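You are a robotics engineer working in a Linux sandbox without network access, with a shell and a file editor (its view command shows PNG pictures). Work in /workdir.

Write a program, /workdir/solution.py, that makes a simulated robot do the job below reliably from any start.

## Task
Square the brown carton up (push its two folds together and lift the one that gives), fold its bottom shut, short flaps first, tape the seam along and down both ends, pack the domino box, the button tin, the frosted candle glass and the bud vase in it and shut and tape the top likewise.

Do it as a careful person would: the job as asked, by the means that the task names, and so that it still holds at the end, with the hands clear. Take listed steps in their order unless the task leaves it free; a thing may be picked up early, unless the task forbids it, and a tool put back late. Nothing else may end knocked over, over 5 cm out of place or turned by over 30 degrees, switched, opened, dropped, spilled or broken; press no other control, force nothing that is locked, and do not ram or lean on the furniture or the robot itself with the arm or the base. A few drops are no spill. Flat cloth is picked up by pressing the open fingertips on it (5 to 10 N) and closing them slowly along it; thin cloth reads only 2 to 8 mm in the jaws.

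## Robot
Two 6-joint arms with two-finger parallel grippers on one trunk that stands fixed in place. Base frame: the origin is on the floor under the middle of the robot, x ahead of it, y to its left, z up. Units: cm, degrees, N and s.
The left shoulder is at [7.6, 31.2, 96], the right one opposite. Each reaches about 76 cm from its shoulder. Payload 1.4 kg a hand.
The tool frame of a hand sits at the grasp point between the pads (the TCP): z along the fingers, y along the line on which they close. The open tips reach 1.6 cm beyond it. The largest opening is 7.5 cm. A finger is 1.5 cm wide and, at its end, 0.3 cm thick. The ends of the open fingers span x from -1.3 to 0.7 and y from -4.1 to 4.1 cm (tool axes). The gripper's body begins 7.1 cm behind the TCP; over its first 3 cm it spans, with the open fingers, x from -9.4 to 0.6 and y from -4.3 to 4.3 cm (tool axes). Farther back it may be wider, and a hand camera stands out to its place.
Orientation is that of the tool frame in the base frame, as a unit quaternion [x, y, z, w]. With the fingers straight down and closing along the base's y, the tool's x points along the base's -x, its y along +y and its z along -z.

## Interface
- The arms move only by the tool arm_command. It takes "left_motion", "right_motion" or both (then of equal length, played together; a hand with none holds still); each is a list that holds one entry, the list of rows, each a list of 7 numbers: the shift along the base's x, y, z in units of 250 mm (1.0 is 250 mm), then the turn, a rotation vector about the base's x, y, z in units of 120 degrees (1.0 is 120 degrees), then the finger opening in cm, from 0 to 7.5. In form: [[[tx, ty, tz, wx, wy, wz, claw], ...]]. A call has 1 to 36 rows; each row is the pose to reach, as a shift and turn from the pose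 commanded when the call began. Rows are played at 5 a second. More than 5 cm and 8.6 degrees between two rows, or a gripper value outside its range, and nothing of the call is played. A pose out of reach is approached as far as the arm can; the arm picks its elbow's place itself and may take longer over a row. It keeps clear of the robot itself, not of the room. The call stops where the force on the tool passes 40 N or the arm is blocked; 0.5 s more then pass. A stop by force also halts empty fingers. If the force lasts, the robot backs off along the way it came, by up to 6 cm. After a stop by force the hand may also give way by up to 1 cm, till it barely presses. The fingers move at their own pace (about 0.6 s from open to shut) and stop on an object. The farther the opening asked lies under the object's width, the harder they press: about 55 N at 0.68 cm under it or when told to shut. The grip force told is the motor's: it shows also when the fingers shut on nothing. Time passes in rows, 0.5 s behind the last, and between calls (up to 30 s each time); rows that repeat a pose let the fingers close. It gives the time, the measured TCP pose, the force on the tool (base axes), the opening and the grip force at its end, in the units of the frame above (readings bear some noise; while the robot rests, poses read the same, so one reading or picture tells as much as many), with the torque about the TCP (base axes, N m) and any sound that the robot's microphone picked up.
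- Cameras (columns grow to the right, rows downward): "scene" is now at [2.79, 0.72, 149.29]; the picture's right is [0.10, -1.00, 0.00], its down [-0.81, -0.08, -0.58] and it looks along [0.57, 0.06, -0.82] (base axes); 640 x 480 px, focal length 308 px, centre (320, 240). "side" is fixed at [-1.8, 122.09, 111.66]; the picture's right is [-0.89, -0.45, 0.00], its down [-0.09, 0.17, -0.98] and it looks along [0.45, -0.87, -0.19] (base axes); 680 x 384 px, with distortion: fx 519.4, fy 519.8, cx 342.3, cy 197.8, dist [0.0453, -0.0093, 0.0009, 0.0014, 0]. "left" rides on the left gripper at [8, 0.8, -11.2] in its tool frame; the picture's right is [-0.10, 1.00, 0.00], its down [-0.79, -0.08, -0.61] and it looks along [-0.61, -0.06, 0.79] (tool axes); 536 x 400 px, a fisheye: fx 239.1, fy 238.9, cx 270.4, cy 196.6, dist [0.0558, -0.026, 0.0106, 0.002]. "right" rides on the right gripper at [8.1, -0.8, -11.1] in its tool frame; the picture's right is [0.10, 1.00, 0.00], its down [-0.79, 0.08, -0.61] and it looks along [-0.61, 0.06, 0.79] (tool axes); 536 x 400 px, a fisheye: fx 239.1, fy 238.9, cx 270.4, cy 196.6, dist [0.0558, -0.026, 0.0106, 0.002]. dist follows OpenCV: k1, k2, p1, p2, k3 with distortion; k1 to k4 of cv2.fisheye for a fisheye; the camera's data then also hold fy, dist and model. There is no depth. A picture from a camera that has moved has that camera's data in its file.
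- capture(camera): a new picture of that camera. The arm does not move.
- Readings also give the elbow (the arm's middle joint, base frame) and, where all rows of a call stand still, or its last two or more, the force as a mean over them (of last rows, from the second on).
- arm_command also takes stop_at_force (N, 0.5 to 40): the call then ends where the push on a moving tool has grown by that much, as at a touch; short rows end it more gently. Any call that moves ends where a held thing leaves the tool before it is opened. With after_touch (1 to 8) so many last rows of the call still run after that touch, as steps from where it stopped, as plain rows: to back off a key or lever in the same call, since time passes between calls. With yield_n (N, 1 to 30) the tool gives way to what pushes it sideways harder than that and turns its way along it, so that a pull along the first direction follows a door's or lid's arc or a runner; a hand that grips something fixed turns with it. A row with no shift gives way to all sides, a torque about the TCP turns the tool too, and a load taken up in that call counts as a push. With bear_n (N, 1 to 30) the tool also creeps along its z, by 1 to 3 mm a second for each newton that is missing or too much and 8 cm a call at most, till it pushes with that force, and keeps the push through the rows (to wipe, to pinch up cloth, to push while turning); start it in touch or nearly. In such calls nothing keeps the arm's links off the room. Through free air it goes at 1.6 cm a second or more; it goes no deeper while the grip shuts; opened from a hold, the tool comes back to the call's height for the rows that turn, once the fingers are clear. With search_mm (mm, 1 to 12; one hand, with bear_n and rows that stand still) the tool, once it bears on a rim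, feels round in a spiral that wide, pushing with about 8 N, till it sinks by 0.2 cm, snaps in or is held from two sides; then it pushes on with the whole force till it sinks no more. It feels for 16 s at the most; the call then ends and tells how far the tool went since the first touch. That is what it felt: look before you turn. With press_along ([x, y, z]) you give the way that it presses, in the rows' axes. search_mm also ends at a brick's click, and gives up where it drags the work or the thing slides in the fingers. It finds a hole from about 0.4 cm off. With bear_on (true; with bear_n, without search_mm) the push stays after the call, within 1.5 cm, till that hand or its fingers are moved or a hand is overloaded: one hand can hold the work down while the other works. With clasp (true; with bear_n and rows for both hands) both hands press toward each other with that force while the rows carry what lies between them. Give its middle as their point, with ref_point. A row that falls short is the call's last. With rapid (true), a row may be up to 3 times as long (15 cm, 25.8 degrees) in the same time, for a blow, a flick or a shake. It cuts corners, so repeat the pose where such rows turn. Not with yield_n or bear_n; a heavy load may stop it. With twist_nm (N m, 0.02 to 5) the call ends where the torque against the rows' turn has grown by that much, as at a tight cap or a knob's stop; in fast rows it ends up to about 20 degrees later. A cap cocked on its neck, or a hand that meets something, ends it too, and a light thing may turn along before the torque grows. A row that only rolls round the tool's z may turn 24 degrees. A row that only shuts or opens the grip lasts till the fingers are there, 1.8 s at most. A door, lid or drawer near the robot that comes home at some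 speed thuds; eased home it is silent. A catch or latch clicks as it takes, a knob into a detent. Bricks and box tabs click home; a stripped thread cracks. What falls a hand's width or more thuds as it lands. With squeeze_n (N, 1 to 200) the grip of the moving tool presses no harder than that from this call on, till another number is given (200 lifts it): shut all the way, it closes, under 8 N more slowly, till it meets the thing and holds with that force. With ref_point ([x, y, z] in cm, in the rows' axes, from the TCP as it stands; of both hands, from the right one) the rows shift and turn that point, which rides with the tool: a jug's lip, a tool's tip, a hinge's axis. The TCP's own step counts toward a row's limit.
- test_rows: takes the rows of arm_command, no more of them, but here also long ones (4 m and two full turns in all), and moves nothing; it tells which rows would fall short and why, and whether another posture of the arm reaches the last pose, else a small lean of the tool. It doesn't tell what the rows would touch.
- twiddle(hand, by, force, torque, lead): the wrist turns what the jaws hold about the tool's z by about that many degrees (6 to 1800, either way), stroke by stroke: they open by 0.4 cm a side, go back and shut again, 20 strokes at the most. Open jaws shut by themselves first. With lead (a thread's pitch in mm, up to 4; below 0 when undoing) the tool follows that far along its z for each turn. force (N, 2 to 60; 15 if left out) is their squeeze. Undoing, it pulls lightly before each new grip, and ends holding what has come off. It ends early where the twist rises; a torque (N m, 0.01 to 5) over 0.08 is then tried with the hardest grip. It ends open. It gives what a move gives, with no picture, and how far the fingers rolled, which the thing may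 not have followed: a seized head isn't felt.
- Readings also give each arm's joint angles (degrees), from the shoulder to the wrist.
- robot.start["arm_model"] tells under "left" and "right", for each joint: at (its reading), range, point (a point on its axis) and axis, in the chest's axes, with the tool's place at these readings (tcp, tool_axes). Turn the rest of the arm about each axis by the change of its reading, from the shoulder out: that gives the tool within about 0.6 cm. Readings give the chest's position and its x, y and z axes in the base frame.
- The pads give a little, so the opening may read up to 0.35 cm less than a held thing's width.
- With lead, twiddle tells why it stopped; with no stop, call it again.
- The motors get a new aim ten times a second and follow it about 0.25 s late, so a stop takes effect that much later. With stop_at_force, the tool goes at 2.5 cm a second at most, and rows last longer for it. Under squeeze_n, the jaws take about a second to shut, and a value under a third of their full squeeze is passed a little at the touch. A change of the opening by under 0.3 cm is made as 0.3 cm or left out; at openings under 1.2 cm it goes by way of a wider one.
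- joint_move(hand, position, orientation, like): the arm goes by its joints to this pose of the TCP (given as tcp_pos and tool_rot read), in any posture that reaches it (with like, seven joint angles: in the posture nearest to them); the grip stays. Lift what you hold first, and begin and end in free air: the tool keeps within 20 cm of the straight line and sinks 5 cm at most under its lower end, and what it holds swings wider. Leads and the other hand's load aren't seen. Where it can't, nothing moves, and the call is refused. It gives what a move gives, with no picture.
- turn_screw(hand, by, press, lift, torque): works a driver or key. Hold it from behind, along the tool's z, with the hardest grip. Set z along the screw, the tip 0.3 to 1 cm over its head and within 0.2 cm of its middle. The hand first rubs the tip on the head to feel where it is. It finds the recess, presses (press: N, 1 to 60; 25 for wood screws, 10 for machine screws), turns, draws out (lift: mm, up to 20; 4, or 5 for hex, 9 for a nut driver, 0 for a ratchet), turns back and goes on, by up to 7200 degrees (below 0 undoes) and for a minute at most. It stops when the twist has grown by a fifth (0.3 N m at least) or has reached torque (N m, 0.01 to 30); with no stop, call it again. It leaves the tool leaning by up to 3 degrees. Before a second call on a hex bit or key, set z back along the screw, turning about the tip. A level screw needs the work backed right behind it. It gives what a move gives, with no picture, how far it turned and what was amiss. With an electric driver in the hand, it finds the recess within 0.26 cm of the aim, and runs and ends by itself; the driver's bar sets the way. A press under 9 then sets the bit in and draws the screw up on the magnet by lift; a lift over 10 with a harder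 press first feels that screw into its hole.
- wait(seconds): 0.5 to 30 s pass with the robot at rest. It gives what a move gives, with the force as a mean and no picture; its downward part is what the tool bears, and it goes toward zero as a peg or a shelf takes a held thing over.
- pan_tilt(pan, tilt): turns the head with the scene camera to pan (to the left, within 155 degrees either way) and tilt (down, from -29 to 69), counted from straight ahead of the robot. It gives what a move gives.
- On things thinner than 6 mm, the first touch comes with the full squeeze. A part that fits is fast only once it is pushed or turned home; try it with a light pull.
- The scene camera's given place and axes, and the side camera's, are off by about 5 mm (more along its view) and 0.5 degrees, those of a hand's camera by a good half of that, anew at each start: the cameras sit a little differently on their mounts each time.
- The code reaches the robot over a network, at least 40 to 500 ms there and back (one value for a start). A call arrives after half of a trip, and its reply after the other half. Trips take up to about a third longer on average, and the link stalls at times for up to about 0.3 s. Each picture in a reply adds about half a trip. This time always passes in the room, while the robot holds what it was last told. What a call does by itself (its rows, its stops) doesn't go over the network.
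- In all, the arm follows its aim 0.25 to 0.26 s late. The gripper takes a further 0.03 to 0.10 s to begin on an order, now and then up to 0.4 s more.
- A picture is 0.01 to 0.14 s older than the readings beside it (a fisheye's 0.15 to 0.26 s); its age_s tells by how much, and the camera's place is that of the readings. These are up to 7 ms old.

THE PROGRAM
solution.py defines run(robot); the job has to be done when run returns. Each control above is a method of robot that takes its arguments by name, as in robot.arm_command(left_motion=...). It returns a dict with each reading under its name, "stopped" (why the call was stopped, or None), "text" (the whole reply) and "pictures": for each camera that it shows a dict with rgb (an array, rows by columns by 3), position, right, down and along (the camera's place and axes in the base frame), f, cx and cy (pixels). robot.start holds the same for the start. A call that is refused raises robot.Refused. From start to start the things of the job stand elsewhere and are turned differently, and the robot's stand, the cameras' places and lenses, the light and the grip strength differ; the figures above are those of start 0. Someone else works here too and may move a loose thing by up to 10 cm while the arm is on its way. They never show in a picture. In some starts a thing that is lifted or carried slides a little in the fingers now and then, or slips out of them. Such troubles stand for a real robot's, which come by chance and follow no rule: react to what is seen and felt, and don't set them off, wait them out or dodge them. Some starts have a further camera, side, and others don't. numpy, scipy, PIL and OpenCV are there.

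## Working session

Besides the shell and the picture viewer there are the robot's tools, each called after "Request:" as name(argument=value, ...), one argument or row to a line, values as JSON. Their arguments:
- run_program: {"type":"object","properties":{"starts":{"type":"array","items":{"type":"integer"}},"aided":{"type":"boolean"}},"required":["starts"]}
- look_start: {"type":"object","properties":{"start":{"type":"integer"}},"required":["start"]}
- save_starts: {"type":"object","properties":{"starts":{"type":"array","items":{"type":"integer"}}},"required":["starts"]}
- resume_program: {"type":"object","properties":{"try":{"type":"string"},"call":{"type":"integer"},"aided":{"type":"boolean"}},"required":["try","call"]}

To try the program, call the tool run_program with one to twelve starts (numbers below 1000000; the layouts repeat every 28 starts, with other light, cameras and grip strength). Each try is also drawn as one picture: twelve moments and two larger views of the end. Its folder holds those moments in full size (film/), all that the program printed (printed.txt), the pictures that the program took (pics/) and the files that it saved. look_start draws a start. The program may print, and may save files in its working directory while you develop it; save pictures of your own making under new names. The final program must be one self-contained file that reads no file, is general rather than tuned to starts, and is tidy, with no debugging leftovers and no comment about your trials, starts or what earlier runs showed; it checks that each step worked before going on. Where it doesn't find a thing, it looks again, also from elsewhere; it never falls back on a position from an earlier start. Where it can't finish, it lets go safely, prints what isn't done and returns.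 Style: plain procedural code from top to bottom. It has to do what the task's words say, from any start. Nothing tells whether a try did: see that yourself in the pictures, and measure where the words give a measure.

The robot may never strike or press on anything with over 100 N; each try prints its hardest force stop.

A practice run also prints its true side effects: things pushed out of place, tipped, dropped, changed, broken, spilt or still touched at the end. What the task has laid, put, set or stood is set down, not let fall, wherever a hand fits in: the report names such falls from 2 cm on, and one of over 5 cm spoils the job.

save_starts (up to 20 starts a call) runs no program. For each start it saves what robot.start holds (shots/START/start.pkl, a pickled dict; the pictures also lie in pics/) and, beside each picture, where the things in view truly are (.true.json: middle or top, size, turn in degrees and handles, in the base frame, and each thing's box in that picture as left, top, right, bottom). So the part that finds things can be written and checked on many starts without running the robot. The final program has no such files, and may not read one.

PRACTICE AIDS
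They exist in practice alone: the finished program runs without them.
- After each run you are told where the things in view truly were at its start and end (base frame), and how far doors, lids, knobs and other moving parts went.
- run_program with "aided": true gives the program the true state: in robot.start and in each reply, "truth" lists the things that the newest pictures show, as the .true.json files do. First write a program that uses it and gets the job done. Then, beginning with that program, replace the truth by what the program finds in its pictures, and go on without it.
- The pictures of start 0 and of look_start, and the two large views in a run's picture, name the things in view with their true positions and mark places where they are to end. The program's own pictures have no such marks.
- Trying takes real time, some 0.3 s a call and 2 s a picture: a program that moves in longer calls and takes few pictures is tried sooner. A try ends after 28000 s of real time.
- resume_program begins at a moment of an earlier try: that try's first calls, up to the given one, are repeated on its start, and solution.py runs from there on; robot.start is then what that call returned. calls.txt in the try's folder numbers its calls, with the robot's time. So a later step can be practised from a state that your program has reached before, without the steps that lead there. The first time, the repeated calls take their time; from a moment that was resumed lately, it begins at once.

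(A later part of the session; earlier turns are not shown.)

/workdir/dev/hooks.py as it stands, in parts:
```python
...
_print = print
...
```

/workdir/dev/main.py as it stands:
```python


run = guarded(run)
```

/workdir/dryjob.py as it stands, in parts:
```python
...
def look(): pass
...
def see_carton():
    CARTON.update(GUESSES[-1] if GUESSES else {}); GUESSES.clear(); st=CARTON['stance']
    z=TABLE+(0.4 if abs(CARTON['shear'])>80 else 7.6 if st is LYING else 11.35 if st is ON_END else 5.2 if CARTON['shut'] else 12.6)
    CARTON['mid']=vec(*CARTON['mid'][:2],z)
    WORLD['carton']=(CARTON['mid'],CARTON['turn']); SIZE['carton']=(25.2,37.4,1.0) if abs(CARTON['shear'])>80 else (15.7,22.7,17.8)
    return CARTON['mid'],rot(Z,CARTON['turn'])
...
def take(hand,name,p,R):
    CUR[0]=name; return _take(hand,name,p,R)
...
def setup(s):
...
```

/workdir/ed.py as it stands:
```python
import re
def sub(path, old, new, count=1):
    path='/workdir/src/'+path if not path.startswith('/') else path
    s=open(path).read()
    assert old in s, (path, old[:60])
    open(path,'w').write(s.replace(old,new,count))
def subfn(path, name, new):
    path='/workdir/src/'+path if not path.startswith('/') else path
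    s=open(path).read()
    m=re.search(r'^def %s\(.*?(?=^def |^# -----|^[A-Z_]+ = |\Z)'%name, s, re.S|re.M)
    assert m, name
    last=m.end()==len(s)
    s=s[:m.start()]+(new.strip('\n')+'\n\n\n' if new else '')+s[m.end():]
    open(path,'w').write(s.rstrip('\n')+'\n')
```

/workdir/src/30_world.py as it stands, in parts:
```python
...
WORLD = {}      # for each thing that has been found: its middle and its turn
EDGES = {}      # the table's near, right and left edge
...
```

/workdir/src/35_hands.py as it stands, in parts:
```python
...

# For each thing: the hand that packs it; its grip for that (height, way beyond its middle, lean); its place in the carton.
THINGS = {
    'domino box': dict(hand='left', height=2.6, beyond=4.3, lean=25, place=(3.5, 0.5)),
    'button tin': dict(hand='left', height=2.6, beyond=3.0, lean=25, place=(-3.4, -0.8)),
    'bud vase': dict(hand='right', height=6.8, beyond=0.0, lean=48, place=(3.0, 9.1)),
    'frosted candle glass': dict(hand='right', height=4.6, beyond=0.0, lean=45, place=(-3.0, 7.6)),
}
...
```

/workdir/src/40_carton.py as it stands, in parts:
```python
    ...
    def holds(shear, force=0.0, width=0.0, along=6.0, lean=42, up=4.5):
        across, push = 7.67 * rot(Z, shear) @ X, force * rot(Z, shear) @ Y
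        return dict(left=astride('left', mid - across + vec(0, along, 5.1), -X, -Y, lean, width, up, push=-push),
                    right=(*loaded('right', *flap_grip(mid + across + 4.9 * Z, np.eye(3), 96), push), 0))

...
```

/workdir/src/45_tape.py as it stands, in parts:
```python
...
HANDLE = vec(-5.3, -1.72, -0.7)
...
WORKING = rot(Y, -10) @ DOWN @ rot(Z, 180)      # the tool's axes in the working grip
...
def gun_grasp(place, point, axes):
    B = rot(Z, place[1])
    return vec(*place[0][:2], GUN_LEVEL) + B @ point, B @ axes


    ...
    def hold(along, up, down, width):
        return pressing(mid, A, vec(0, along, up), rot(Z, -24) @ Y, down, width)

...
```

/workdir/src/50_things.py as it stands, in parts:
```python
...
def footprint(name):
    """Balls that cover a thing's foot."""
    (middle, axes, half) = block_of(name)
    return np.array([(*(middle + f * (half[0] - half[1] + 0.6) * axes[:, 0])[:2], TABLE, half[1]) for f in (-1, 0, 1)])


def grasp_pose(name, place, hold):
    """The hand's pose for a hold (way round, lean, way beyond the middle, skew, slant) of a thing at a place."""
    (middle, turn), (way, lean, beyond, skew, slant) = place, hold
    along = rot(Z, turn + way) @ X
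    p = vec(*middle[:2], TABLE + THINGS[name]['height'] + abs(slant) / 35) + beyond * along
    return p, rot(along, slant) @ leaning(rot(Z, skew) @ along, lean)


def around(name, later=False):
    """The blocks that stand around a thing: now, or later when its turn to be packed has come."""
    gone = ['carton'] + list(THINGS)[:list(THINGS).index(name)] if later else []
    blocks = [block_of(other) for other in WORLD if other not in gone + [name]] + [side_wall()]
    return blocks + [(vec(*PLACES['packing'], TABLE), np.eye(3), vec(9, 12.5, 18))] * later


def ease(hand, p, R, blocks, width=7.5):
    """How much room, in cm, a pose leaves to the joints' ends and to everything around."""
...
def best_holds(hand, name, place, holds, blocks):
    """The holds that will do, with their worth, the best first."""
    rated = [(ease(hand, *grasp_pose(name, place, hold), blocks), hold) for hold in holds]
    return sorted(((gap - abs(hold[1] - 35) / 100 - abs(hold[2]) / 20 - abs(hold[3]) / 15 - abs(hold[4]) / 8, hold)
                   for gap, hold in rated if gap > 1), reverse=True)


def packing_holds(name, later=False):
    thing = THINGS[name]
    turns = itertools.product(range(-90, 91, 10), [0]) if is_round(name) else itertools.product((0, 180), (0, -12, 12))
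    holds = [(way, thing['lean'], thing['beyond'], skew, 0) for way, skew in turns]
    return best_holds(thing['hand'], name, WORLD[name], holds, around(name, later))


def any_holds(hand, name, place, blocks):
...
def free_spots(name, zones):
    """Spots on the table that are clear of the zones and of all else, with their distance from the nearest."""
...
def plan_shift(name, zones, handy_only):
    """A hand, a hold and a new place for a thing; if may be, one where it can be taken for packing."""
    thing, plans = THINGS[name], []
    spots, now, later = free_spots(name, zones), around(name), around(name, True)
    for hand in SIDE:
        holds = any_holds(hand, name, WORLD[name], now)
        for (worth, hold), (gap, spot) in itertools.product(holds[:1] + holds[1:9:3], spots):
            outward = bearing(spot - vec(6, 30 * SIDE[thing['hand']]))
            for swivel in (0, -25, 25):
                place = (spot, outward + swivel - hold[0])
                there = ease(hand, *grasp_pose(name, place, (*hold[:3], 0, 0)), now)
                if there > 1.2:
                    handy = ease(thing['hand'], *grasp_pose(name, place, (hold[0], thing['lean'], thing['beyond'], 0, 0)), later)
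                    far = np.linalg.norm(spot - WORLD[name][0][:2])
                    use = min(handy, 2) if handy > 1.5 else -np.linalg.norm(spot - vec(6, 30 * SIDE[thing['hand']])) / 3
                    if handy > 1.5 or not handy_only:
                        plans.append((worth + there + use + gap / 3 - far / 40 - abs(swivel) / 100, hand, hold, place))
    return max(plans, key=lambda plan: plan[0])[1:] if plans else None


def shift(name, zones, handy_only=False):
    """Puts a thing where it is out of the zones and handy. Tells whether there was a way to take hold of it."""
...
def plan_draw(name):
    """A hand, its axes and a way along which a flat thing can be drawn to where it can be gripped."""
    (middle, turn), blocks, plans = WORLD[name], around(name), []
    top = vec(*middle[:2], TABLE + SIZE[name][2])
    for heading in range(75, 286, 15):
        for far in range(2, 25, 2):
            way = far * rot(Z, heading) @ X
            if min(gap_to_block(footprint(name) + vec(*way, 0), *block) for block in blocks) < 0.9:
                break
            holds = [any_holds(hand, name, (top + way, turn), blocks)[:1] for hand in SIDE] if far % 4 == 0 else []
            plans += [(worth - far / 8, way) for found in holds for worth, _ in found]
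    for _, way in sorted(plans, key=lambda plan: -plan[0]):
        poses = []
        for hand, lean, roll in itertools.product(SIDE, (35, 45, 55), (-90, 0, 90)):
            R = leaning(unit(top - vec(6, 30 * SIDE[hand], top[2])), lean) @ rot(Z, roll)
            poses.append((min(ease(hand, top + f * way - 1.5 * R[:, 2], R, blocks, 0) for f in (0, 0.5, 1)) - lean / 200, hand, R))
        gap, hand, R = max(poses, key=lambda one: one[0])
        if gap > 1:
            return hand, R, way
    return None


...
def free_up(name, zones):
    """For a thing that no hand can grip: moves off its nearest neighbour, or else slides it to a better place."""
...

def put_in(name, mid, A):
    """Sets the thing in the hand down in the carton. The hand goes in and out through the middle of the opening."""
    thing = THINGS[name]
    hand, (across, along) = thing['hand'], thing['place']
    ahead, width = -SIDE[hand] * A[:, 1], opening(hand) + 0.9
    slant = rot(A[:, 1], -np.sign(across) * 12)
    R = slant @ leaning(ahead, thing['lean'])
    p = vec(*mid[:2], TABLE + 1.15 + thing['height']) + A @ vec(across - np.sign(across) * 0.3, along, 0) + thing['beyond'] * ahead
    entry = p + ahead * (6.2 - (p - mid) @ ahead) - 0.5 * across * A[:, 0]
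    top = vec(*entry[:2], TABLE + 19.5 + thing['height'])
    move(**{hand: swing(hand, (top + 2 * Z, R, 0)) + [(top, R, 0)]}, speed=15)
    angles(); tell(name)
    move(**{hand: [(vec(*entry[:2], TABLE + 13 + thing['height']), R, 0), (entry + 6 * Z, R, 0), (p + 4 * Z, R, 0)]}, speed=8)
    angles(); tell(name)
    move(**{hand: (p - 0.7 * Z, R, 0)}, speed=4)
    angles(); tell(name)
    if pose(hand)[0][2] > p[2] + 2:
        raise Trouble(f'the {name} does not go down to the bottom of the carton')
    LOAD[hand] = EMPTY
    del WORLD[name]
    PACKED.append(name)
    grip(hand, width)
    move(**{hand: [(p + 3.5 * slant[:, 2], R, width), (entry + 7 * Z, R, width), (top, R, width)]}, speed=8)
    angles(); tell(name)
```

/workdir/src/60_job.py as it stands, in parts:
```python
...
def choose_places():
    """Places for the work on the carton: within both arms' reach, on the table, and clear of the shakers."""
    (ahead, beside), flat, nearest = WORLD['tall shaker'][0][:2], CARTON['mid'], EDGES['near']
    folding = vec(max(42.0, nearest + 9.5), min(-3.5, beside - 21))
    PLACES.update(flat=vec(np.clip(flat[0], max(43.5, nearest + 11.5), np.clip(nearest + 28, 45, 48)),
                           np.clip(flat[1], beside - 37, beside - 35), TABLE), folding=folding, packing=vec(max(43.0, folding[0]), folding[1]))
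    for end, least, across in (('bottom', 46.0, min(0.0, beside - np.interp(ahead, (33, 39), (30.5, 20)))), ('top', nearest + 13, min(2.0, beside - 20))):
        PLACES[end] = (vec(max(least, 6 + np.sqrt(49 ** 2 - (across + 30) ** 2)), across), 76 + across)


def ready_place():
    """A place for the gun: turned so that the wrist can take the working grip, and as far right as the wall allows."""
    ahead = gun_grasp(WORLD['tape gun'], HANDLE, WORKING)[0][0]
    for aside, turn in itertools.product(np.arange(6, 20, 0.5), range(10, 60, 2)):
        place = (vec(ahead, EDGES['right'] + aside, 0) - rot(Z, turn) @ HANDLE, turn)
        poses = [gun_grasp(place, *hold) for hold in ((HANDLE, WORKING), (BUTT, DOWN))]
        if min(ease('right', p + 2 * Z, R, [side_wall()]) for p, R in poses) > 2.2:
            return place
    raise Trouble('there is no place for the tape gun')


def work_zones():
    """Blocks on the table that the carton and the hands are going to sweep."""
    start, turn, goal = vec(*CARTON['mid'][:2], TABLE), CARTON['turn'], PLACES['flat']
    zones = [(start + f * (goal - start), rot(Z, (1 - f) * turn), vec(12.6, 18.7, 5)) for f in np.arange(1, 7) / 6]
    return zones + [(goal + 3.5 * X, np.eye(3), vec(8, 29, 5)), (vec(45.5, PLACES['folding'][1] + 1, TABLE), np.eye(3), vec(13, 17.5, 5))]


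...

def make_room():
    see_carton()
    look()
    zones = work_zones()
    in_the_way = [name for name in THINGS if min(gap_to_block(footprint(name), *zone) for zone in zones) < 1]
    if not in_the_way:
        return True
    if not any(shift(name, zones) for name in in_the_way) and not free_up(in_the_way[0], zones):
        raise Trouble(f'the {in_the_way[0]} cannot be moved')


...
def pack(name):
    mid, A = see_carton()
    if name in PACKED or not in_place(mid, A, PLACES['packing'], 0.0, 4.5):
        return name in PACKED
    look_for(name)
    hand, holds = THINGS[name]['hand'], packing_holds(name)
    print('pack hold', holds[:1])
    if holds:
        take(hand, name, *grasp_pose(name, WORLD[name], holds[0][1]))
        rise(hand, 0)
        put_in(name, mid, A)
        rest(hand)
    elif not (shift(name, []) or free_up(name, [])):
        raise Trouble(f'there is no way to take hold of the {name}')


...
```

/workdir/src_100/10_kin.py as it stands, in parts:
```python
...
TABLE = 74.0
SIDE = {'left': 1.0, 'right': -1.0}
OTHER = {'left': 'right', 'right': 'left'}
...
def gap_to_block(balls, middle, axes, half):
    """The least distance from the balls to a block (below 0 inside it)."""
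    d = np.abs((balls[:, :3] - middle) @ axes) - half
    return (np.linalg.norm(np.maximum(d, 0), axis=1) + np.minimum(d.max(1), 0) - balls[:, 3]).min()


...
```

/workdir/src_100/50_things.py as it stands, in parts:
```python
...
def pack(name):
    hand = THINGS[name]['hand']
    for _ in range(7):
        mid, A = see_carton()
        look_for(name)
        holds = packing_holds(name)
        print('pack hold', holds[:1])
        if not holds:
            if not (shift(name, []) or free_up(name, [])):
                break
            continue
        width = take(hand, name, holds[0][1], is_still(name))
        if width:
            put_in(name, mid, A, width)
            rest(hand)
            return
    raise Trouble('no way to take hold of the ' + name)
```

```bash
cd /workdir && cat > t.py <<'EOF'
from ed import *
sub('60_job.py',"    ahead = gun_grasp(WORLD['tape gun'], HANDLE, WORKING)[0][0]\n","    ahead = max(32.0, EDGES['near'] + 12)\n")
sub('35_hands.py',"# For each thing: the hand that packs it;","# For each thing: the hands that can pack it;")
sub('35_hands.py',"dict(hand='left', height=2.6, beyond=4.3, lean=25, place=(3.5, 0.5))","dict(hands=('left', 'right'), height=2.6, beyond=4.2, lean=24, place=(3.5, 0.4))")
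sub('35_hands.py',"dict(hand='left', height=2.6, beyond=3.0, lean=25, place=(-3.4, -0.8))","dict(hands=('left', 'right'), height=2.6, beyond=3.2, lean=20, place=(-3.4, -0.3))")
sub('35_hands.py',"dict(hand='right', height=6.8","dict(hands=('right',), height=6.8")
sub('35_hands.py',"dict(hand='right', height=4.6","dict(hands=('right',), height=4.6")
sub('50_things.py',"""    \"\"\"The holds that will do, with their worth, the best first.\"\"\"""","""    \"\"\"The holds that will do, each behind its worth and its hand, the best first.\"\"\"""")
sub('50_things.py',"abs(hold[4]) / 8, hold)","abs(hold[4]) / 8, hand, hold)")
sub('50_things.py',"""    return best_holds(thing['hand'], name, WORLD[name], holds, around(name, later))""",
"""    return sorted((found for hand in thing['hands'] for found in best_holds(hand, name, WORLD[name], holds, around(name, later))),
                  reverse=True)""")
sub('50_things.py',"""        holds = any_holds(hand, name, WORLD[name], now)
        for (worth, hold), (gap, spot) in""","""        holds, packer = any_holds(hand, name, WORLD[name], now), hand if hand in thing['hands'] else OTHER[hand]
        for (worth, _, hold), (gap, spot) in""")
s=open('src/50_things.py').read()
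s=s.replace("SIDE[thing['hand']]","SIDE[packer]").replace("ease(thing['hand'],","ease(packer,").replace("for found in holds for worth, _ in found","for found in holds for worth, *_ in found")
s=s.replace("def put_in(name, mid, A):","def put_in(hand, name, mid, A):").replace("hand, (across, along) = thing['hand'], thing['place']","across, along = thing['place']")
open('src/50_things.py','w').write(s)
sub('60_job.py',"""    hand, holds = THINGS[name]['hand'], packing_holds(name)
""","""    holds = packing_holds(name)
""")
sub('60_job.py',"""        take(hand, name, *grasp_pose(name, WORLD[name], holds[0][1]))
""","""        _, hand, hold = holds[0]
        take(hand, name, *grasp_pose(name, WORLD[name], hold))
""")
sub('60_job.py',"put_in(name, mid, A)","put_in(hand, name, mid, A)")
EOF
./py t.py; grep -n "'hand'" src/*; (./py dryjob.py $(seq 0 2 27) > v/d0.txt 2>&1 &  ./py dryjob.py $(seq 1 2 27) > v/d1.txt 2>&1; wait); cat v/d0.txt v/d1.txt | sort -n | sed 's/arms\/fold_first@[0-9]* 1\.[0-9],\? \?//' | cut -c1-220
```

```text
0 (15, -5) ok 4s se:bud  se:fros drag se:butt | tape gun/square_up@829 1.4, dev/put_in@1362 -21.0
1 (0, 0) ok 6s se:domi se:bud  se:fros drag se:butt | tall shak/tip_over@1043 1.1, dev/put_in@1362 -21.0
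2 (15, 0) ok 4s drag se:domi se:butt se:fros | tape gun/square_up@829 1.0, dev/put_in@1362 -21.0
3 (0, 0) ok 5s se:domi se:bud  se:fros drag | tall shak/tip_over@1043 1.1, dev/put_in@1362 -21.0
4 (0, 0) ok 7s se:butt se:bud  se:fros drag se:domi | tall shak/tip_over@1043 1.1, dev/put_in@1362 -21.0
5 (10, 0) ok 3s se:domi se:bud  drag | tape gun/square_up@829 1.2, carton/take@743 0.8, carton/pack@722 1.1, dev/put_in@1362 -21.0
6 (15, 0) ok 4s drag se:domi se:butt se:fros | tape gun/square_up@829 0.0, dev/put_in@1362 -21.0
7 (15, -10) ok 15s se:domi se:fros drag draw:butt se:bud  se:butt | arms/fold_first@961 0.8, carton/take@743 -0.6, carton/shift@722 -0.1
8 (15, -5) ok 14s se:fros drag se:bud  draw:butt se:butt | tape gun/square_up@829 1.4, dev/put_in@1362 -21.0
9 (10, 0) ok 5s se:bud  drag se:domi se:butt | tape gun/square_up@829 1.2, dev/put_in@1362 -21.0
10 (15, -5) ok 13s se:fros drag se:domi se:bud  draw:butt se:butt | tape gun/square_up@829 1.4, 
11 (10, 0) ok 4s se:bud  drag se:domi se:butt | tape gun/square_up@829 1.3, dev/put_in@1362 -21.0
12 (15, -5) ok 4s se:butt drag se:domi | tape gun/square_up@829 1.4, dev/put_in@1362 -21.0
13 (15, -5) ok 5s drag se:domi se:fros se:butt | tape gun/square_up@829 1.2, dev/put_in@1362 -21.0
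14 (10, 0) ok 5s se:butt se:bud  se:fros drag drag drag | tape gun/square_up@829 1.3, dev/put_in@1362 -21.0
15 (5, 0) ok 5s se:butt se:bud  se:fros drag | dev/put_in@1362 -21.0
16 (5, 0) ok 5s se:butt se:bud  se:fros drag | dev/put_in@1362 -21.0
17 (0, 0) ok 4s se:bud  se:fros drag | tall shak/tip_over@1043 1.1, dev/put_in@1362 -21.0
18 (10, 0) ok 5s se:bud  se:fros drag se:domi | tape gun/square_up@829 1.3, dev/put_in@1362 -21.0
19 (15, -10) ok 4s drag se:butt | arms/fold_first@961 0.8, dev/put_in@1362 -24.0
20 (15, -10) ok 3s se:butt drag se:fros | tall shak/take@748 1.3, button ti/take@748 1.1, tape gun/square_up@829 0.5, arms/fold_first@961 0.8, dev/put_in@1362 -24.0
21 (0, 0) ok 7s se:domi se:butt se:bud  se:fros drag | tall shak/take@748 1.4, tall shak/tip_over@1043 1.1, dev/put_in@1362 -21.0
22 (0, 0) ok 6s se:butt se:bud  se:fros drag | tall shak/tip_over@1043 1.1, dev/put_in@1362 -21.0
23 (0, 0) ok 5s se:butt se:bud  se:fros drag | tall shak/tip_over@1043 1.1, dev/put_in@1362 -21.0
24 (0, 0) ok 5s se:fros drag se:domi | tall shak/tip_over@1043 1.1, dev/put_in@1362 -21.0
25 (15, -5) ok 3s se:bud  Trouble: the frosted candle glass cannot be moved WITHDRAW Trouble: the frosted candle glass cannot be moved WITHDRAW Trouble: the frosted candle glass cannot be moved WITHDRAW Trouble: the fros
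26 (10, 0) ok 5s se:fros drag se:domi se:butt | tape gun/square_up@829 1.2, dev/put_in@1362 -21.0
27 (10, 0) ok 4s se:bud  drag se:domi se:butt se:fros | tape gun/square_up@829 1.3, dev/put_in@1362 -21.0
```

```bash
cd /workdir && cat > t.py <<'EOF'
from ed import *
sub('60_job.py',"""np.clip(nearest + 28, 45, 48)),
                           np.clip(flat[1], beside - 37, beside - 35), TABLE), folding""","""np.clip(nearest + 28, 45, 48)), beside - 34.5, TABLE),
                  folding""")
EOF
./py t.py; cat > t.py <<'EOF'
exec(open('dryjob.py').read().split("if __name__")[0])
setup(25); choose_places(); WORLD['tape gun']=ready_place()
for n,v in WORLD.items(): _print(n,v)
for h in SIDE: _print(h,any_holds(h,'frosted candle glass',WORLD['frosted candle glass'],around('frosted candle glass'))[:3])
_print(len(free_spots('frosted candle glass',work_zones())))
EOF
./py t.py; ./py dryjob.py 25 6 20 3 | cut -c1-250
```

```text
tall shaker (array([46.5, 21. ]), -81)
short shaker (array([42.5, 35. ]), -101)
tape gun (array([ 48.7, -51.4,   0.7]), 30)
leaflet (array([75. , -3.8]), np.float64(0.0))
domino box (array([65.6, 23.6, 75.7]), 105.0)
button tin (array([52.6, 40.2, 75.7]), 147.0)
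bud vase (array([ 41. , -33.1,  77.6]), 0)
frosted candle glass (array([ 63.8, -30.5,  77.2]), 0)
carton (array([ 51.4, -10.6,  74.4]), 10.0)
left []
right [(2.4, 'right', (-45, 45, 0, 0, 0)), (2.4, 'right', (-60, 45, 0, 0, 0)), (np.float64(2.3725484353204163), 'right', (-45, 35, 0, 0, 0))]
26
25 (15, -5) ok 4s se:bud  Trouble: the frosted candle glass cannot be moved WITHDRAW Trouble: the frosted candle glass cannot be moved WITHDRAW Trouble: the frosted candle glass cannot be moved WITHDRAW Trouble: the frosted candle glass cannot be mov
6 (15, 0) ok 5s drag se:domi se:butt se:fros | tape gun/square_up@829 1.2, arms/fold_first@961 1.2, dev/put_in@1362 -21.0
20 (15, -10) ok 4s se:butt drag se:fros | tall shak/take@748 1.3, button ti/take@748 1.1, arms/fold_first@961 0.8, dev/put_in@1362 -24.0
3 (0, 0) ok 6s se:domi se:bud  se:fros drag | arms/fold_first@961 1.3, tall shak/tip_over@1043 1.1, dev/put_in@1362 -21.0
```

```bash
cd /workdir && cat > t.py <<'EOF'
from ed import *
subfn('60_job.py','make_room','''
def make_room():
    """Takes the things out of the way, as far as that can be done."""
    see_carton()
    look()
    zones = work_zones()
    in_the_way = [name for name in THINGS if min(gap_to_block(footprint(name), *zone) for zone in zones) < 1]
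    return not (any(shift(name, zones) for name in in_the_way) or any(free_up(name, zones) for name in in_the_way))
''')
EOF
./py t.py; ./py dryjob.py 25 | cut -c1-250; python build.py dev/main.py
```

```text
25 (15, -5) ok 5s se:bud  drag se:domi se:fros | arms/fold_first@961 1.2, dev/put_in@1362 -21.0
```

Request:
run_program(
  starts=[30,5],
  aided=true,
)

```text
start 30: the program ran to its end; ended at 1240 s after 629 calls; force stops 1, the hardest at 40 N; side effects: spice tall4 was pushed out of place; picture: runs/102_start30/film.png
truly, at the start (base frame, cm): brown carton middle [45.9, 0.6, 74.2], turned -94.0 degrees; domino box middle [76.9, 38.0, 75.7], turned -177.0 degrees; brown carton inside top [41.4, 0.9, 81.8], turned -94.0 degrees; button tin middle [66.2, 24.9, 75.7], turned 152.0 degrees; frosted candle glass middle [71.4, -9.8, 77.2], turned 155.0 degrees; bud vase middle [73.3, -26.9, 77.6], turned -66.0 degrees; brown carton back bottom flap middle [35.9, -13.7, 75.1], turned to 0.0 degrees (shut 90.0, open 0.0); brown carton front bottom flap middle [37.0, 1.2, 74.2], turned to 0.0 degrees (shut 90.0, open 0.0); brown carton left bottom flap middle [37.6, 4.7, 74.8], turned to 0.0 degrees (shut 90.0, open 0.0); short shaker middle [42.5, 40.0, 76.7], turned -101.0 degrees; brown carton back wall middle [44.7, -14.4, 75.1], turned to 178.0 degrees (shut 90.0, open 0.0); brown carton left wall middle [46.1, 4.1, 74.8], turned to 2.0 degrees (shut 90.0, open 0.0); tall shaker middle [46.5, 26.0, 78.7], turned -81.0 degrees; brown carton back top flap middle [53.6, -15.0, 75.1], turned to 0.0 degrees (shut 90.0, open 0.0); brown carton front top flap middle [54.7, -0.1, 74.2], turned to 0.0 degrees (shut 90.0, open 0.0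); brown carton left top flap middle [54.6, 3.4, 74.8], turned to 0.0 degrees (shut 90.0, open 0.0)
truly, at the end (base frame, cm): brown carton middle [38.8, 19.5, 79.2], turned 127.0 degrees; domino box middle [47.4, 27.1, 76.4], turned 127.0 degrees; brown carton inside top [44.9, 24.1, 74.8], turned 127.0 degrees; button tin middle [42.0, 22.1, 76.4], turned 133.0 degrees; frosted candle glass middle [37.5, 29.1, 77.9], turned -119.0 degrees; bud vase middle [43.4, 34.0, 78.3], turned 44.0 degrees; brown carton right top flap middle [40.4, 30.1, 84.2], turned to 86.3 degrees (shut 90.0, open 0.0); brown carton right wall middle [38.1, 33.2, 79.2], turned to 89.3 degrees (shut 90.0, open 0.0); brown carton back top flap middle [49.4, 27.8, 87.6], turned to 30.2 degrees (shut 90.0, open 0.0); brown carton front top flap middle [41.1, 21.3, 86.8], turned to 49.4 degrees (shut 90.0, open 0.0); short shaker middle [44.7, 41.4, 76.7], turned -77.0 degrees; brown carton back wall middle [50.9, 28.9, 79.2], turned to 90.8 degrees (shut 90.0, open 0.0); tall shaker middle [52.8, 31.5, 78.7], turned -48.0 degrees; brown carton left top flap middle [49.3, 18.3, 84.1], turned to 87.4 degrees (shut 90.0, open 0.0); brown carton front bottom flap middle [41.8, 21.8, 74.2], turned to 90.0 degrees (shut 90.0, open 0.0); brown carton back bottom flap middle [47.9, 26.6, 74.2], turned to 90.0 degrees (shut 90.0, open 0.0)
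truly, parts that move: brown carton back bottom flap turns from 90 (shut) to 0 (open) degrees: 0 at the start, -5 to 90.3 on the way, 90 at the end; brown carton front bottom flap turns from 90 (shut) to 0 (open) degrees: 0 at the start, -7.1 to 90.3 on the way, 90 at the end; brown carton left bottom flap turns from 90 (shut) to 0 (open) degrees: 0 at the start, 0 to 157.2 on the way, 89.7 at the end; brown carton back wall turns from 90 (shut) to 0 (open) degrees: 178 at the start, 51.2 to 178 on the way, 90.8 at the end; brown carton left wall turns from 90 (shut) to 0 (open) degrees: 2 at the start, 2 to 128.8 on the way, 89.2 at the end; brown carton back top flap turns from 90 (shut) to 0 (open) degrees: 0 at the start, -2.5 to 60.9 on the way, 30.2 at the end; brown carton front top flap turns from 90 (shut) to 0 (open) degrees: 0 at the start, -5.3 to 89.4 on the way, 49.4 at the end; brown carton left top flap turns from 90 (shut) to 0 (open) degrees: 0 at the start, -5.5 to 161 on the way, 87.4 at the end
pack t=756: the frosted candle glass is not where it was
shut_long_flaps t=968: a flap is stuck
seal t=1156: stopped in row 1 (right hand): the force on the tool passed its limit 
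seal t=1166: the carton is not to be made out
seal t=1180: the carton is not to be made out
seal t=1194: the carton is not to be made out
seal t=1207: the carton is not to be made out
GAVE UP seal

start 5: the program ran to its end; ended at 451 s after 238 calls; force stops 1, the hardest at 128 N; side effects: none; picture: runs/102_start5/film.png
truly, at the start (base frame, cm): brown carton middle [40.0, 0.5, 74.2], turned -64.0 degrees; domino box middle [59.5, 24.2, 75.7], turned 39.0 degrees; brown carton inside top [35.9, -1.4, 81.8], turned -64.0 degrees; button tin middle [51.2, 42.5, 75.7], turned -45.0 degrees; frosted candle glass middle [64.0, 0.1, 77.2], turned 93.0 degrees; bud vase middle [61.6, -25.0, 77.6], turned 88.0 degrees; tall shaker middle [41.5, 26.0, 78.7], turned -81.0 degrees; brown carton back bottom flap middle [38.5, -16.8, 75.1], turned to 0.0 degrees (shut 90.0, open 0.0); brown carton front bottom flap middle [31.9, -3.3, 74.2], turned to 0.0 degrees (shut 90.0, open 0.0); brown carton left bottom flap middle [30.8, 0.0, 74.8], turned to 0.0 degrees (shut 90.0, open 0.0); brown carton left wall middle [38.4, 3.7, 74.8], turned to 2.0 degrees (shut 90.0, open 0.0); brown carton back wall middle [46.5, -13.0, 75.1], turned to 178.0 degrees (shut 90.0, open 0.0); brown carton left top flap middle [46.1, 7.4, 74.8], turned to 0.0 degrees (shut 90.0, open 0.0); brown carton front top flap middle [48.0, 4.4, 74.2], turned to 0.0 degrees (shut 90.0, open 0.0); short shaker middle [37.5, 40.0, 76.7], turned -101.0 degrees; brown carton back top flap middle [54.5, -9.1, 75.1], turned to 0.0 degrees (shut 90.0, open 0.0)
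truly, at the end (base frame, cm): brown carton middle [43.7, -8.5, 86.6], turned -16.0 degrees; domino box middle [57.9, 30.6, 75.7], turned -25.0 degrees; brown carton inside top [45.9, -1.1, 91.1], turned -16.0 degrees; button tin middle [51.2, 42.5, 75.7], turned -45.0 degrees; frosted candle glass middle [64.0, 0.1, 77.2], turned 93.0 degrees; bud vase middle [68.2, -29.5, 77.6], turned 29.0 degrees; short shaker middle [37.5, 40.0, 76.7], turned -101.0 degrees; tall shaker middle [41.5, 26.0, 78.7], turned -81.0 degrees; red tape gun middle [48.8, -41.4, 76.9], turned 12.0 degrees; brown carton front bottom flap middle [44.5, -5.8, 94.3], turned to 47.9 degrees (shut 90.0, open 0.0); brown carton back bottom flap middle [48.0, 3.4, 94.4], turned to 45.4 degrees (shut 90.0, open 0.0); brown carton left wall middle [35.5, 2.0, 86.6], turned to 87.4 degrees (shut 90.0, open 0.0); brown carton left bottom flap middle [39.1, 0.7, 91.3], turned to 90.0 degrees (shut 90.0, open 0.0); brown carton back wall middle [48.7, 6.0, 86.6], turned to 92.6 degrees (shut 90.0, open 0.0)
truly, parts that move: brown carton back bottom flap turns from 90 (shut) to 0 (open) degrees: 0 at the start, -3.5 to 90.3 on the way, 45.4 at the end; brown carton front bottom flap turns from 90 (shut) to 0 (open) degrees: 0 at the start, -6.9 to 90.3 on the way, 47.9 at the end; brown carton left bottom flap turns from 90 (shut) to 0 (open) degrees: 0 at the start, -1.8 to 164.3 on the way, 90 at the end; brown carton left wall turns from 90 (shut) to 0 (open) degrees: 2 at the start, 2 to 130.8 on the way, 87.4 at the end; brown carton back wall turns from 90 (shut) to 0 (open) degrees: 178 at the start, 49.2 to 178 on the way, 92.6 at the end; brown carton left top flap turns from 90 (shut) to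 0 (open) degrees: 0 at the start, -0.7 to 0.1 on the way, -0.7 at the end; brown carton front top flap turns from 90 (shut) to 0 (open) degrees: 0 at the start, -2.8 to 4.3 on the way, 1.9 at the end; brown carton back top flap turns from 90 (shut) to 0 (open) degrees: 0 at the start, 0 to 13.9 on the way, 0 at the end
make_room t=56: stopped in row 18 (left hand): the held thing left the tool; the comma
seal t=408: stopped in row 3 (right hand): the arm was blocked; the commanded pose
GAVE UP seal
move_gun t=444: stopped in row 1 (right hand): the force on the tool passed its limit
```

```bash
cd /workdir && grep -v '^#' runs/102_start30/log.txt | sed -n '/MARK 10 open/,/MARK 13/p' | cut -c1-140 | grep -v '^    push' | head -90; grep -v '^#' runs/102_start30/log.txt | grep MARK | awk '{print $2,$3,$(NF-1),$NF}' | tr '\n' ';' | cut -c1-2500
```

```text
MARK 10 open_carton  98 t=155
    see 10606/0.98 (1) [ 48.3 -10.   74.3] turn 2.1 shear -88.7 flaps [0.0, 0.0, 0.0, 0.0]
    see 10608/0.98 (1) [ 48.3 -10.   74.3] turn 2.1 shear -88.7 flaps [0.0, 0.0, 0.0, 0.0]
     wall 24.8 bot 0 0 0 -
     wall 88.2 bot 0 0 0 -
     wall 42.4 bot 0 0 0 -
MARK 10 open_carton  109 t=180
    see 11522/0.96 9821/0.02 (2) [48.1 -7.5 78.1] turn 3.6 shear -59.5 flaps [0.0, 0.0, 0.0, 0.0] ERR [ 0.4  0.  -0.1] 0.4 max 0.5
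     wall 30.8 bot - 0 - -0 [47.7 -7.6 78.2] -86.4
     wall 30.8 bot 0 -0 0 -0 [48.3 -7.5 78.2] -85.1
     wall 23.4 bot 0 -4 0 -0 [48.9 -7.2 83.9] -72.3
     wall 23.4 bot 0 -4 0 -0 [48.8 -7.3 83.9] -72.8
     wall 39.9 bot 0 -2 0 -0 [40.7 -5.3 89. ] -48.5
     wall 39.9 bot 0 2 0 -0 [41.9 -5.3 87.2] -49.0
     wall 39.9 bot 0 -0 0 -0 [41.6 -5.1 87.2] -48.7
     wall 44.6 bot -5 -4 0 -0 [42.8 -1.9 87.2] -42.6
     wall 46.9 bot -7 -4 0 -0 [42.7 -1.9 87.1] -41.5
     wall 128.8 bot -1 -2 0 -0 [43.2 -2.  87.2] 38.4
     wall 76.8 bot -3 -4 0 -0 [43.  -1.8 86.9] -12.0
     wall 76.7 bot -1 -4 0 -0 [43.  -1.9 86.9] -11.7
MARK bent 124 t=214
     wall 88.1 bot -1 -3 1 -0 [43.7 -3.4 86.9] -0.7
     wall 92.4 bot -2 -5 48 -0 [44.  -4.2 86.8] 2.2
     wall 79.5 bot -2 -4 22 -0 [44.  -2.5 86.8] -9.4
     wall 86.4 bot -2 -4 27 -0 [43.9 -3.4 86.8] -2.6
     wall 90.7 bot -2 -4 36 -0 [43.9 -3.9 86.8] 1.5
     wall 92.2 bot -2 -4 44 -0 [43.9 -4.1 86.8] 3.0
     wall 93.0 bot -2 -4 49 -0 [43.9 -4.2 86.7] 3.7
     wall 93.2 bot -2 -5 58 -0 [44.  -4.2 86.7] 4.1
     wall 92.8 bot -2 -5 70 -0 [44.  -4.2 86.7] 3.7
     wall 90.1 bot -2 -5 86 -0 [43.9 -3.9 86.7] 1.1
     wall 85.2 bot -2 -4 46 -0 [43.9 -3.2 86.7] -3.7
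     wall 86.9 bot -2 -5 124 -0 [43.9 -3.  86.6] -3.0
     wall 86.9 bot -2 -5 70 -0 [43.9 -3.1 86.7] -2.6
MARK 10 open_carton  145 t=256
    see 9520/0.88 10793/0.97 10855/0.97 (4) [44.6 -3.  86.6] turn 0.2 shear -2.0 flaps [3.0, -4.0, 76.0, 0.0] ERR [ 0.7  0.1 -0.1] -0.2 max 
     wall 86.8 bot -2 -1 70 -0
MARK 11 shut_short_flaps  146 t=256
    see 10868/0.96 (1) [44.5 -3.  86.6] turn 0.9 shear -2.0 flaps [2.0, -4.0, 76.0, 0.0] ERR [ 0.6  0.1 -0.1] 0.5 max 0.8
     wall 86.8 bot -2 -1 70 -0
     wall 87.8 bot -2 -1 64 9 [44.2 -3.8 86.7] 0.4
     wall 89.1 bot -2 -1 64 14 [44.  -3.8 86.8] 1.1
     wall 88.4 bot -2 -1 64 20 [44.1 -3.7 86.7] 0.7
     wall 86.5 bot -2 -1 64 26 [44.6 -3.6 86.6] 1.1
     wall 86.5 bot -2 -1 64 34 [44.6 -3.6 86.6] 1.1
     wall 86.5 bot -2 -1 64 48 [44.6 -3.6 86.6] 1.1
     wall 86.5 bot -2 -1 64 60 [44.6 -3.6 86.6] 1.1
     wall 86.6 bot -2 -2 64 66 [44.6 -3.6 86.6] 1.5
     wall 86.9 bot -2 -2 64 75 [44.6 -3.6 86.6] 1.5
     wall 87.2 bot -2 -2 64 113 [44.6 -4.8 86.6] 1.1
     wall 86.6 bot -1 -1 64 58 [44.8 -5.6 86.6] 0.0
MARK 11 shut_short_flaps  162 t=280
    see 10399/0.96 9777/0.96 (2) [45.4 -5.4 86.6] turn 2.8 shear -2.0 flaps [1.0, -6.0, 72.0, 58.0] ERR [ 0.6  0.1 -0.1] -0.5 max 1.0
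     wall 86.6 bot -1 -1 64 58
     wall 87.5 bot -2 -2 157 158 [44.8 -5.6 86.6] 1.1
     wall 87.4 bot -2 -2 97 98 [44.8 -5.6 86.6] 1.1
MARK 11 shut_short_flaps  167 t=296
    see 10385/0.96 10324/0.96 (2) [45.4 -5.5 86.6] turn 2.8 shear -2.0 flaps [0.0, -6.0, 88.0, 96.0] ERR [ 0.5  0.1 -0. ] -0.4 max 0.7
     wall 87.4 bot -2 -2 - 98
MARK 12 shut_long_flaps  168 t=296
    see 10390/0.96 (1) [45.4 -5.5 86.6] turn 3.2 shear -2.0 flaps [1.0, -6.0, 88.0, 98.0] ERR [ 0.5  0.  -0. ] -0.1 max 0.7
     wall 87.4 bot -2 -2 - 98
     wall 87.4 bot -1 -1 92 92 [45.1 -5.7 86.7] 0.0
     wall 87.4 bot -2 -1 92 92 [45.4 -0.2 86.8] 71.8
     wall 87.4 bot -2 -1 83 92 [45.2  0.1 86.6] 72.6
MARK 12 shut_long_flaps  176 t=316
    see 6856/0.87 3837/0.48 (2) [45.6  0.2 86.6] turn 74.5 shear -2.0 flaps [0.0, 2.0, 83.0, 94.0] ERR [ 0.4  0.1 -0. ] -0.3 max 0.5
     wall 87.4 bot -2 -1 83 - [45.2  0.1 86.6] 72.6
     wall 88.0 bot 7 6 83 83 [45.4 -0.4 86.7] 73.0
     wall 88.3 bot 10 6 84 83 [45.3 -0.4 86.8] 73.3
     wall 88.6 bot 14 7 84 83 [45.4 -0.4 86.8] 73.4
     wall 89.0 bot 18 7 84 83 [45.5 -0.4 86.8] 74.1
     wall 89.2 bot 21 7 84 83 [45.5 -0.3 86.8] 74.2
     wall 89.5 bot 24 6 84 83 [45.5 -0.3 86.7] 74.5
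     wall 89.6 bot 26 6 84 83 [45.5 -0.2 86.6] 74.5
     wall 89.6 bot 27 6 84 83 [45.5 -0.2 86.6] 74.5
     wall 89.6 bot 28 6 85 83 [45.5 -0.2 86.6] 74.5
     wall 89.6 bot 29 6 85 84 [45.5 -0.2 86.6] 74.5
     wall 89.5 bot 42 6 87 86 [45.5 -0.2 86.6] 74.5
     wall 89.5 bot 64 5 88 88 [45.5 -0.3 86.6] 74.5
     wall 89.5 bot 86 5 90 89 [45.5 -0.3 86.6] 74.5
     wall 89.5 bot 90 6 90 90 [45.7  0.  86.6] 74.5
     wall 87.5 bot 46 1 89 85 [46.1  0.8 86.6] 73.7
MARK 12 shut_long_flaps  196 t=343
    see 7305/0.92 7241/0.92 (2) [46.6  0.9 86.6] turn 75.6 shear -2.0 flaps [2.0, 49.0, 87.0, 87.0] ERR [ 0.4  0.1 -0. ] -0.3 max 0.5
     wall 87.5 bot 46 1 89 - [46.1  0.8 86.6] 73.7
     wall 87.9 bot 46 8 88 85 [46.2  1.2 86.6] 74.5
     wall 88.0 bot 46 10 88 85 [46.3  1.1 87. ] 74.2
     wall 88.2 bot 46 14 88 85 [46.2  1.1 87. ] 74.5
     wall 88.5 bot 46 20 88 86 [46.3  1.1 87. ] 74.9
1 survey 0 t=0;2 move_gun 8 t=16;2 move_gun 21 t=36;3 make_room 22 t=36;4 place_flat 24 t=36;4 place_flat 31 t=52;5 prepare 32 t=52;5 prepare 47 t=79;6 prepare 48 t=79;6 prepare 63 t=104;7 prepare 64 t=104;7 prepare 79 t=129;8 prepare 80 t=129;8 prepare 95 t=155;9 make_room 96 t=155;10 open_carton 98 t=155;10 open_carton 109 t=180;bent 124 124 t=214;10 open_carton 145 t=256;11 shut_short_flaps 146 t=256;11 shut_short_flaps 162 t=280;11 shut_short_flaps 167 t=296;12 shut_long_flaps 168 t=296;12 shut_long_flaps 176 t=316;12 shut_long_flaps 196 t=343;12 shut_long_flaps 215 t=370;13 seal 216 t=370;aim 230 230 t=403;half 250 250 t=427;13 seal 282 t=494;aim 297 297 t=527;half 316 316 t=550;13 seal 342 t=611;14 turn_over 344 t=611;14 turn_over 357 t=636;14 turn_over 368 t=662;15 pack 369 t=662;15 pack 383 t=692;16 pack 384 t=692;16 pack 398 t=721;17 pack 399 t=721;17 pack 413 t=750;18 pack 414 t=750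;18 pack 420 t=763;18 pack 434 t=790;19 shut_short_flaps 435 t=790;19 shut_short_flaps 451 t=827;19 shut_short_flaps 467 t=851;19 shut_short_flaps 472 t=867;19 shut_short_flaps 483 t=890;20 shut_long_flaps 484 t=890;20 shut_long_flaps 492 t=932;20 shut_long_flaps 510 t=976;20 shut_long_flaps 531 t=1021;21 seal 532 t=1021;aim 546 546 t=1057;half 566 566 t=1082;21 seal 595 t=1146;21 seal 603 t=1166;21 seal 606 t=1180;21 seal 609 t=1194;21 seal 612 t=1207;22 move_gun 615 t=1221;22 move_gun 628 t=1240;
```

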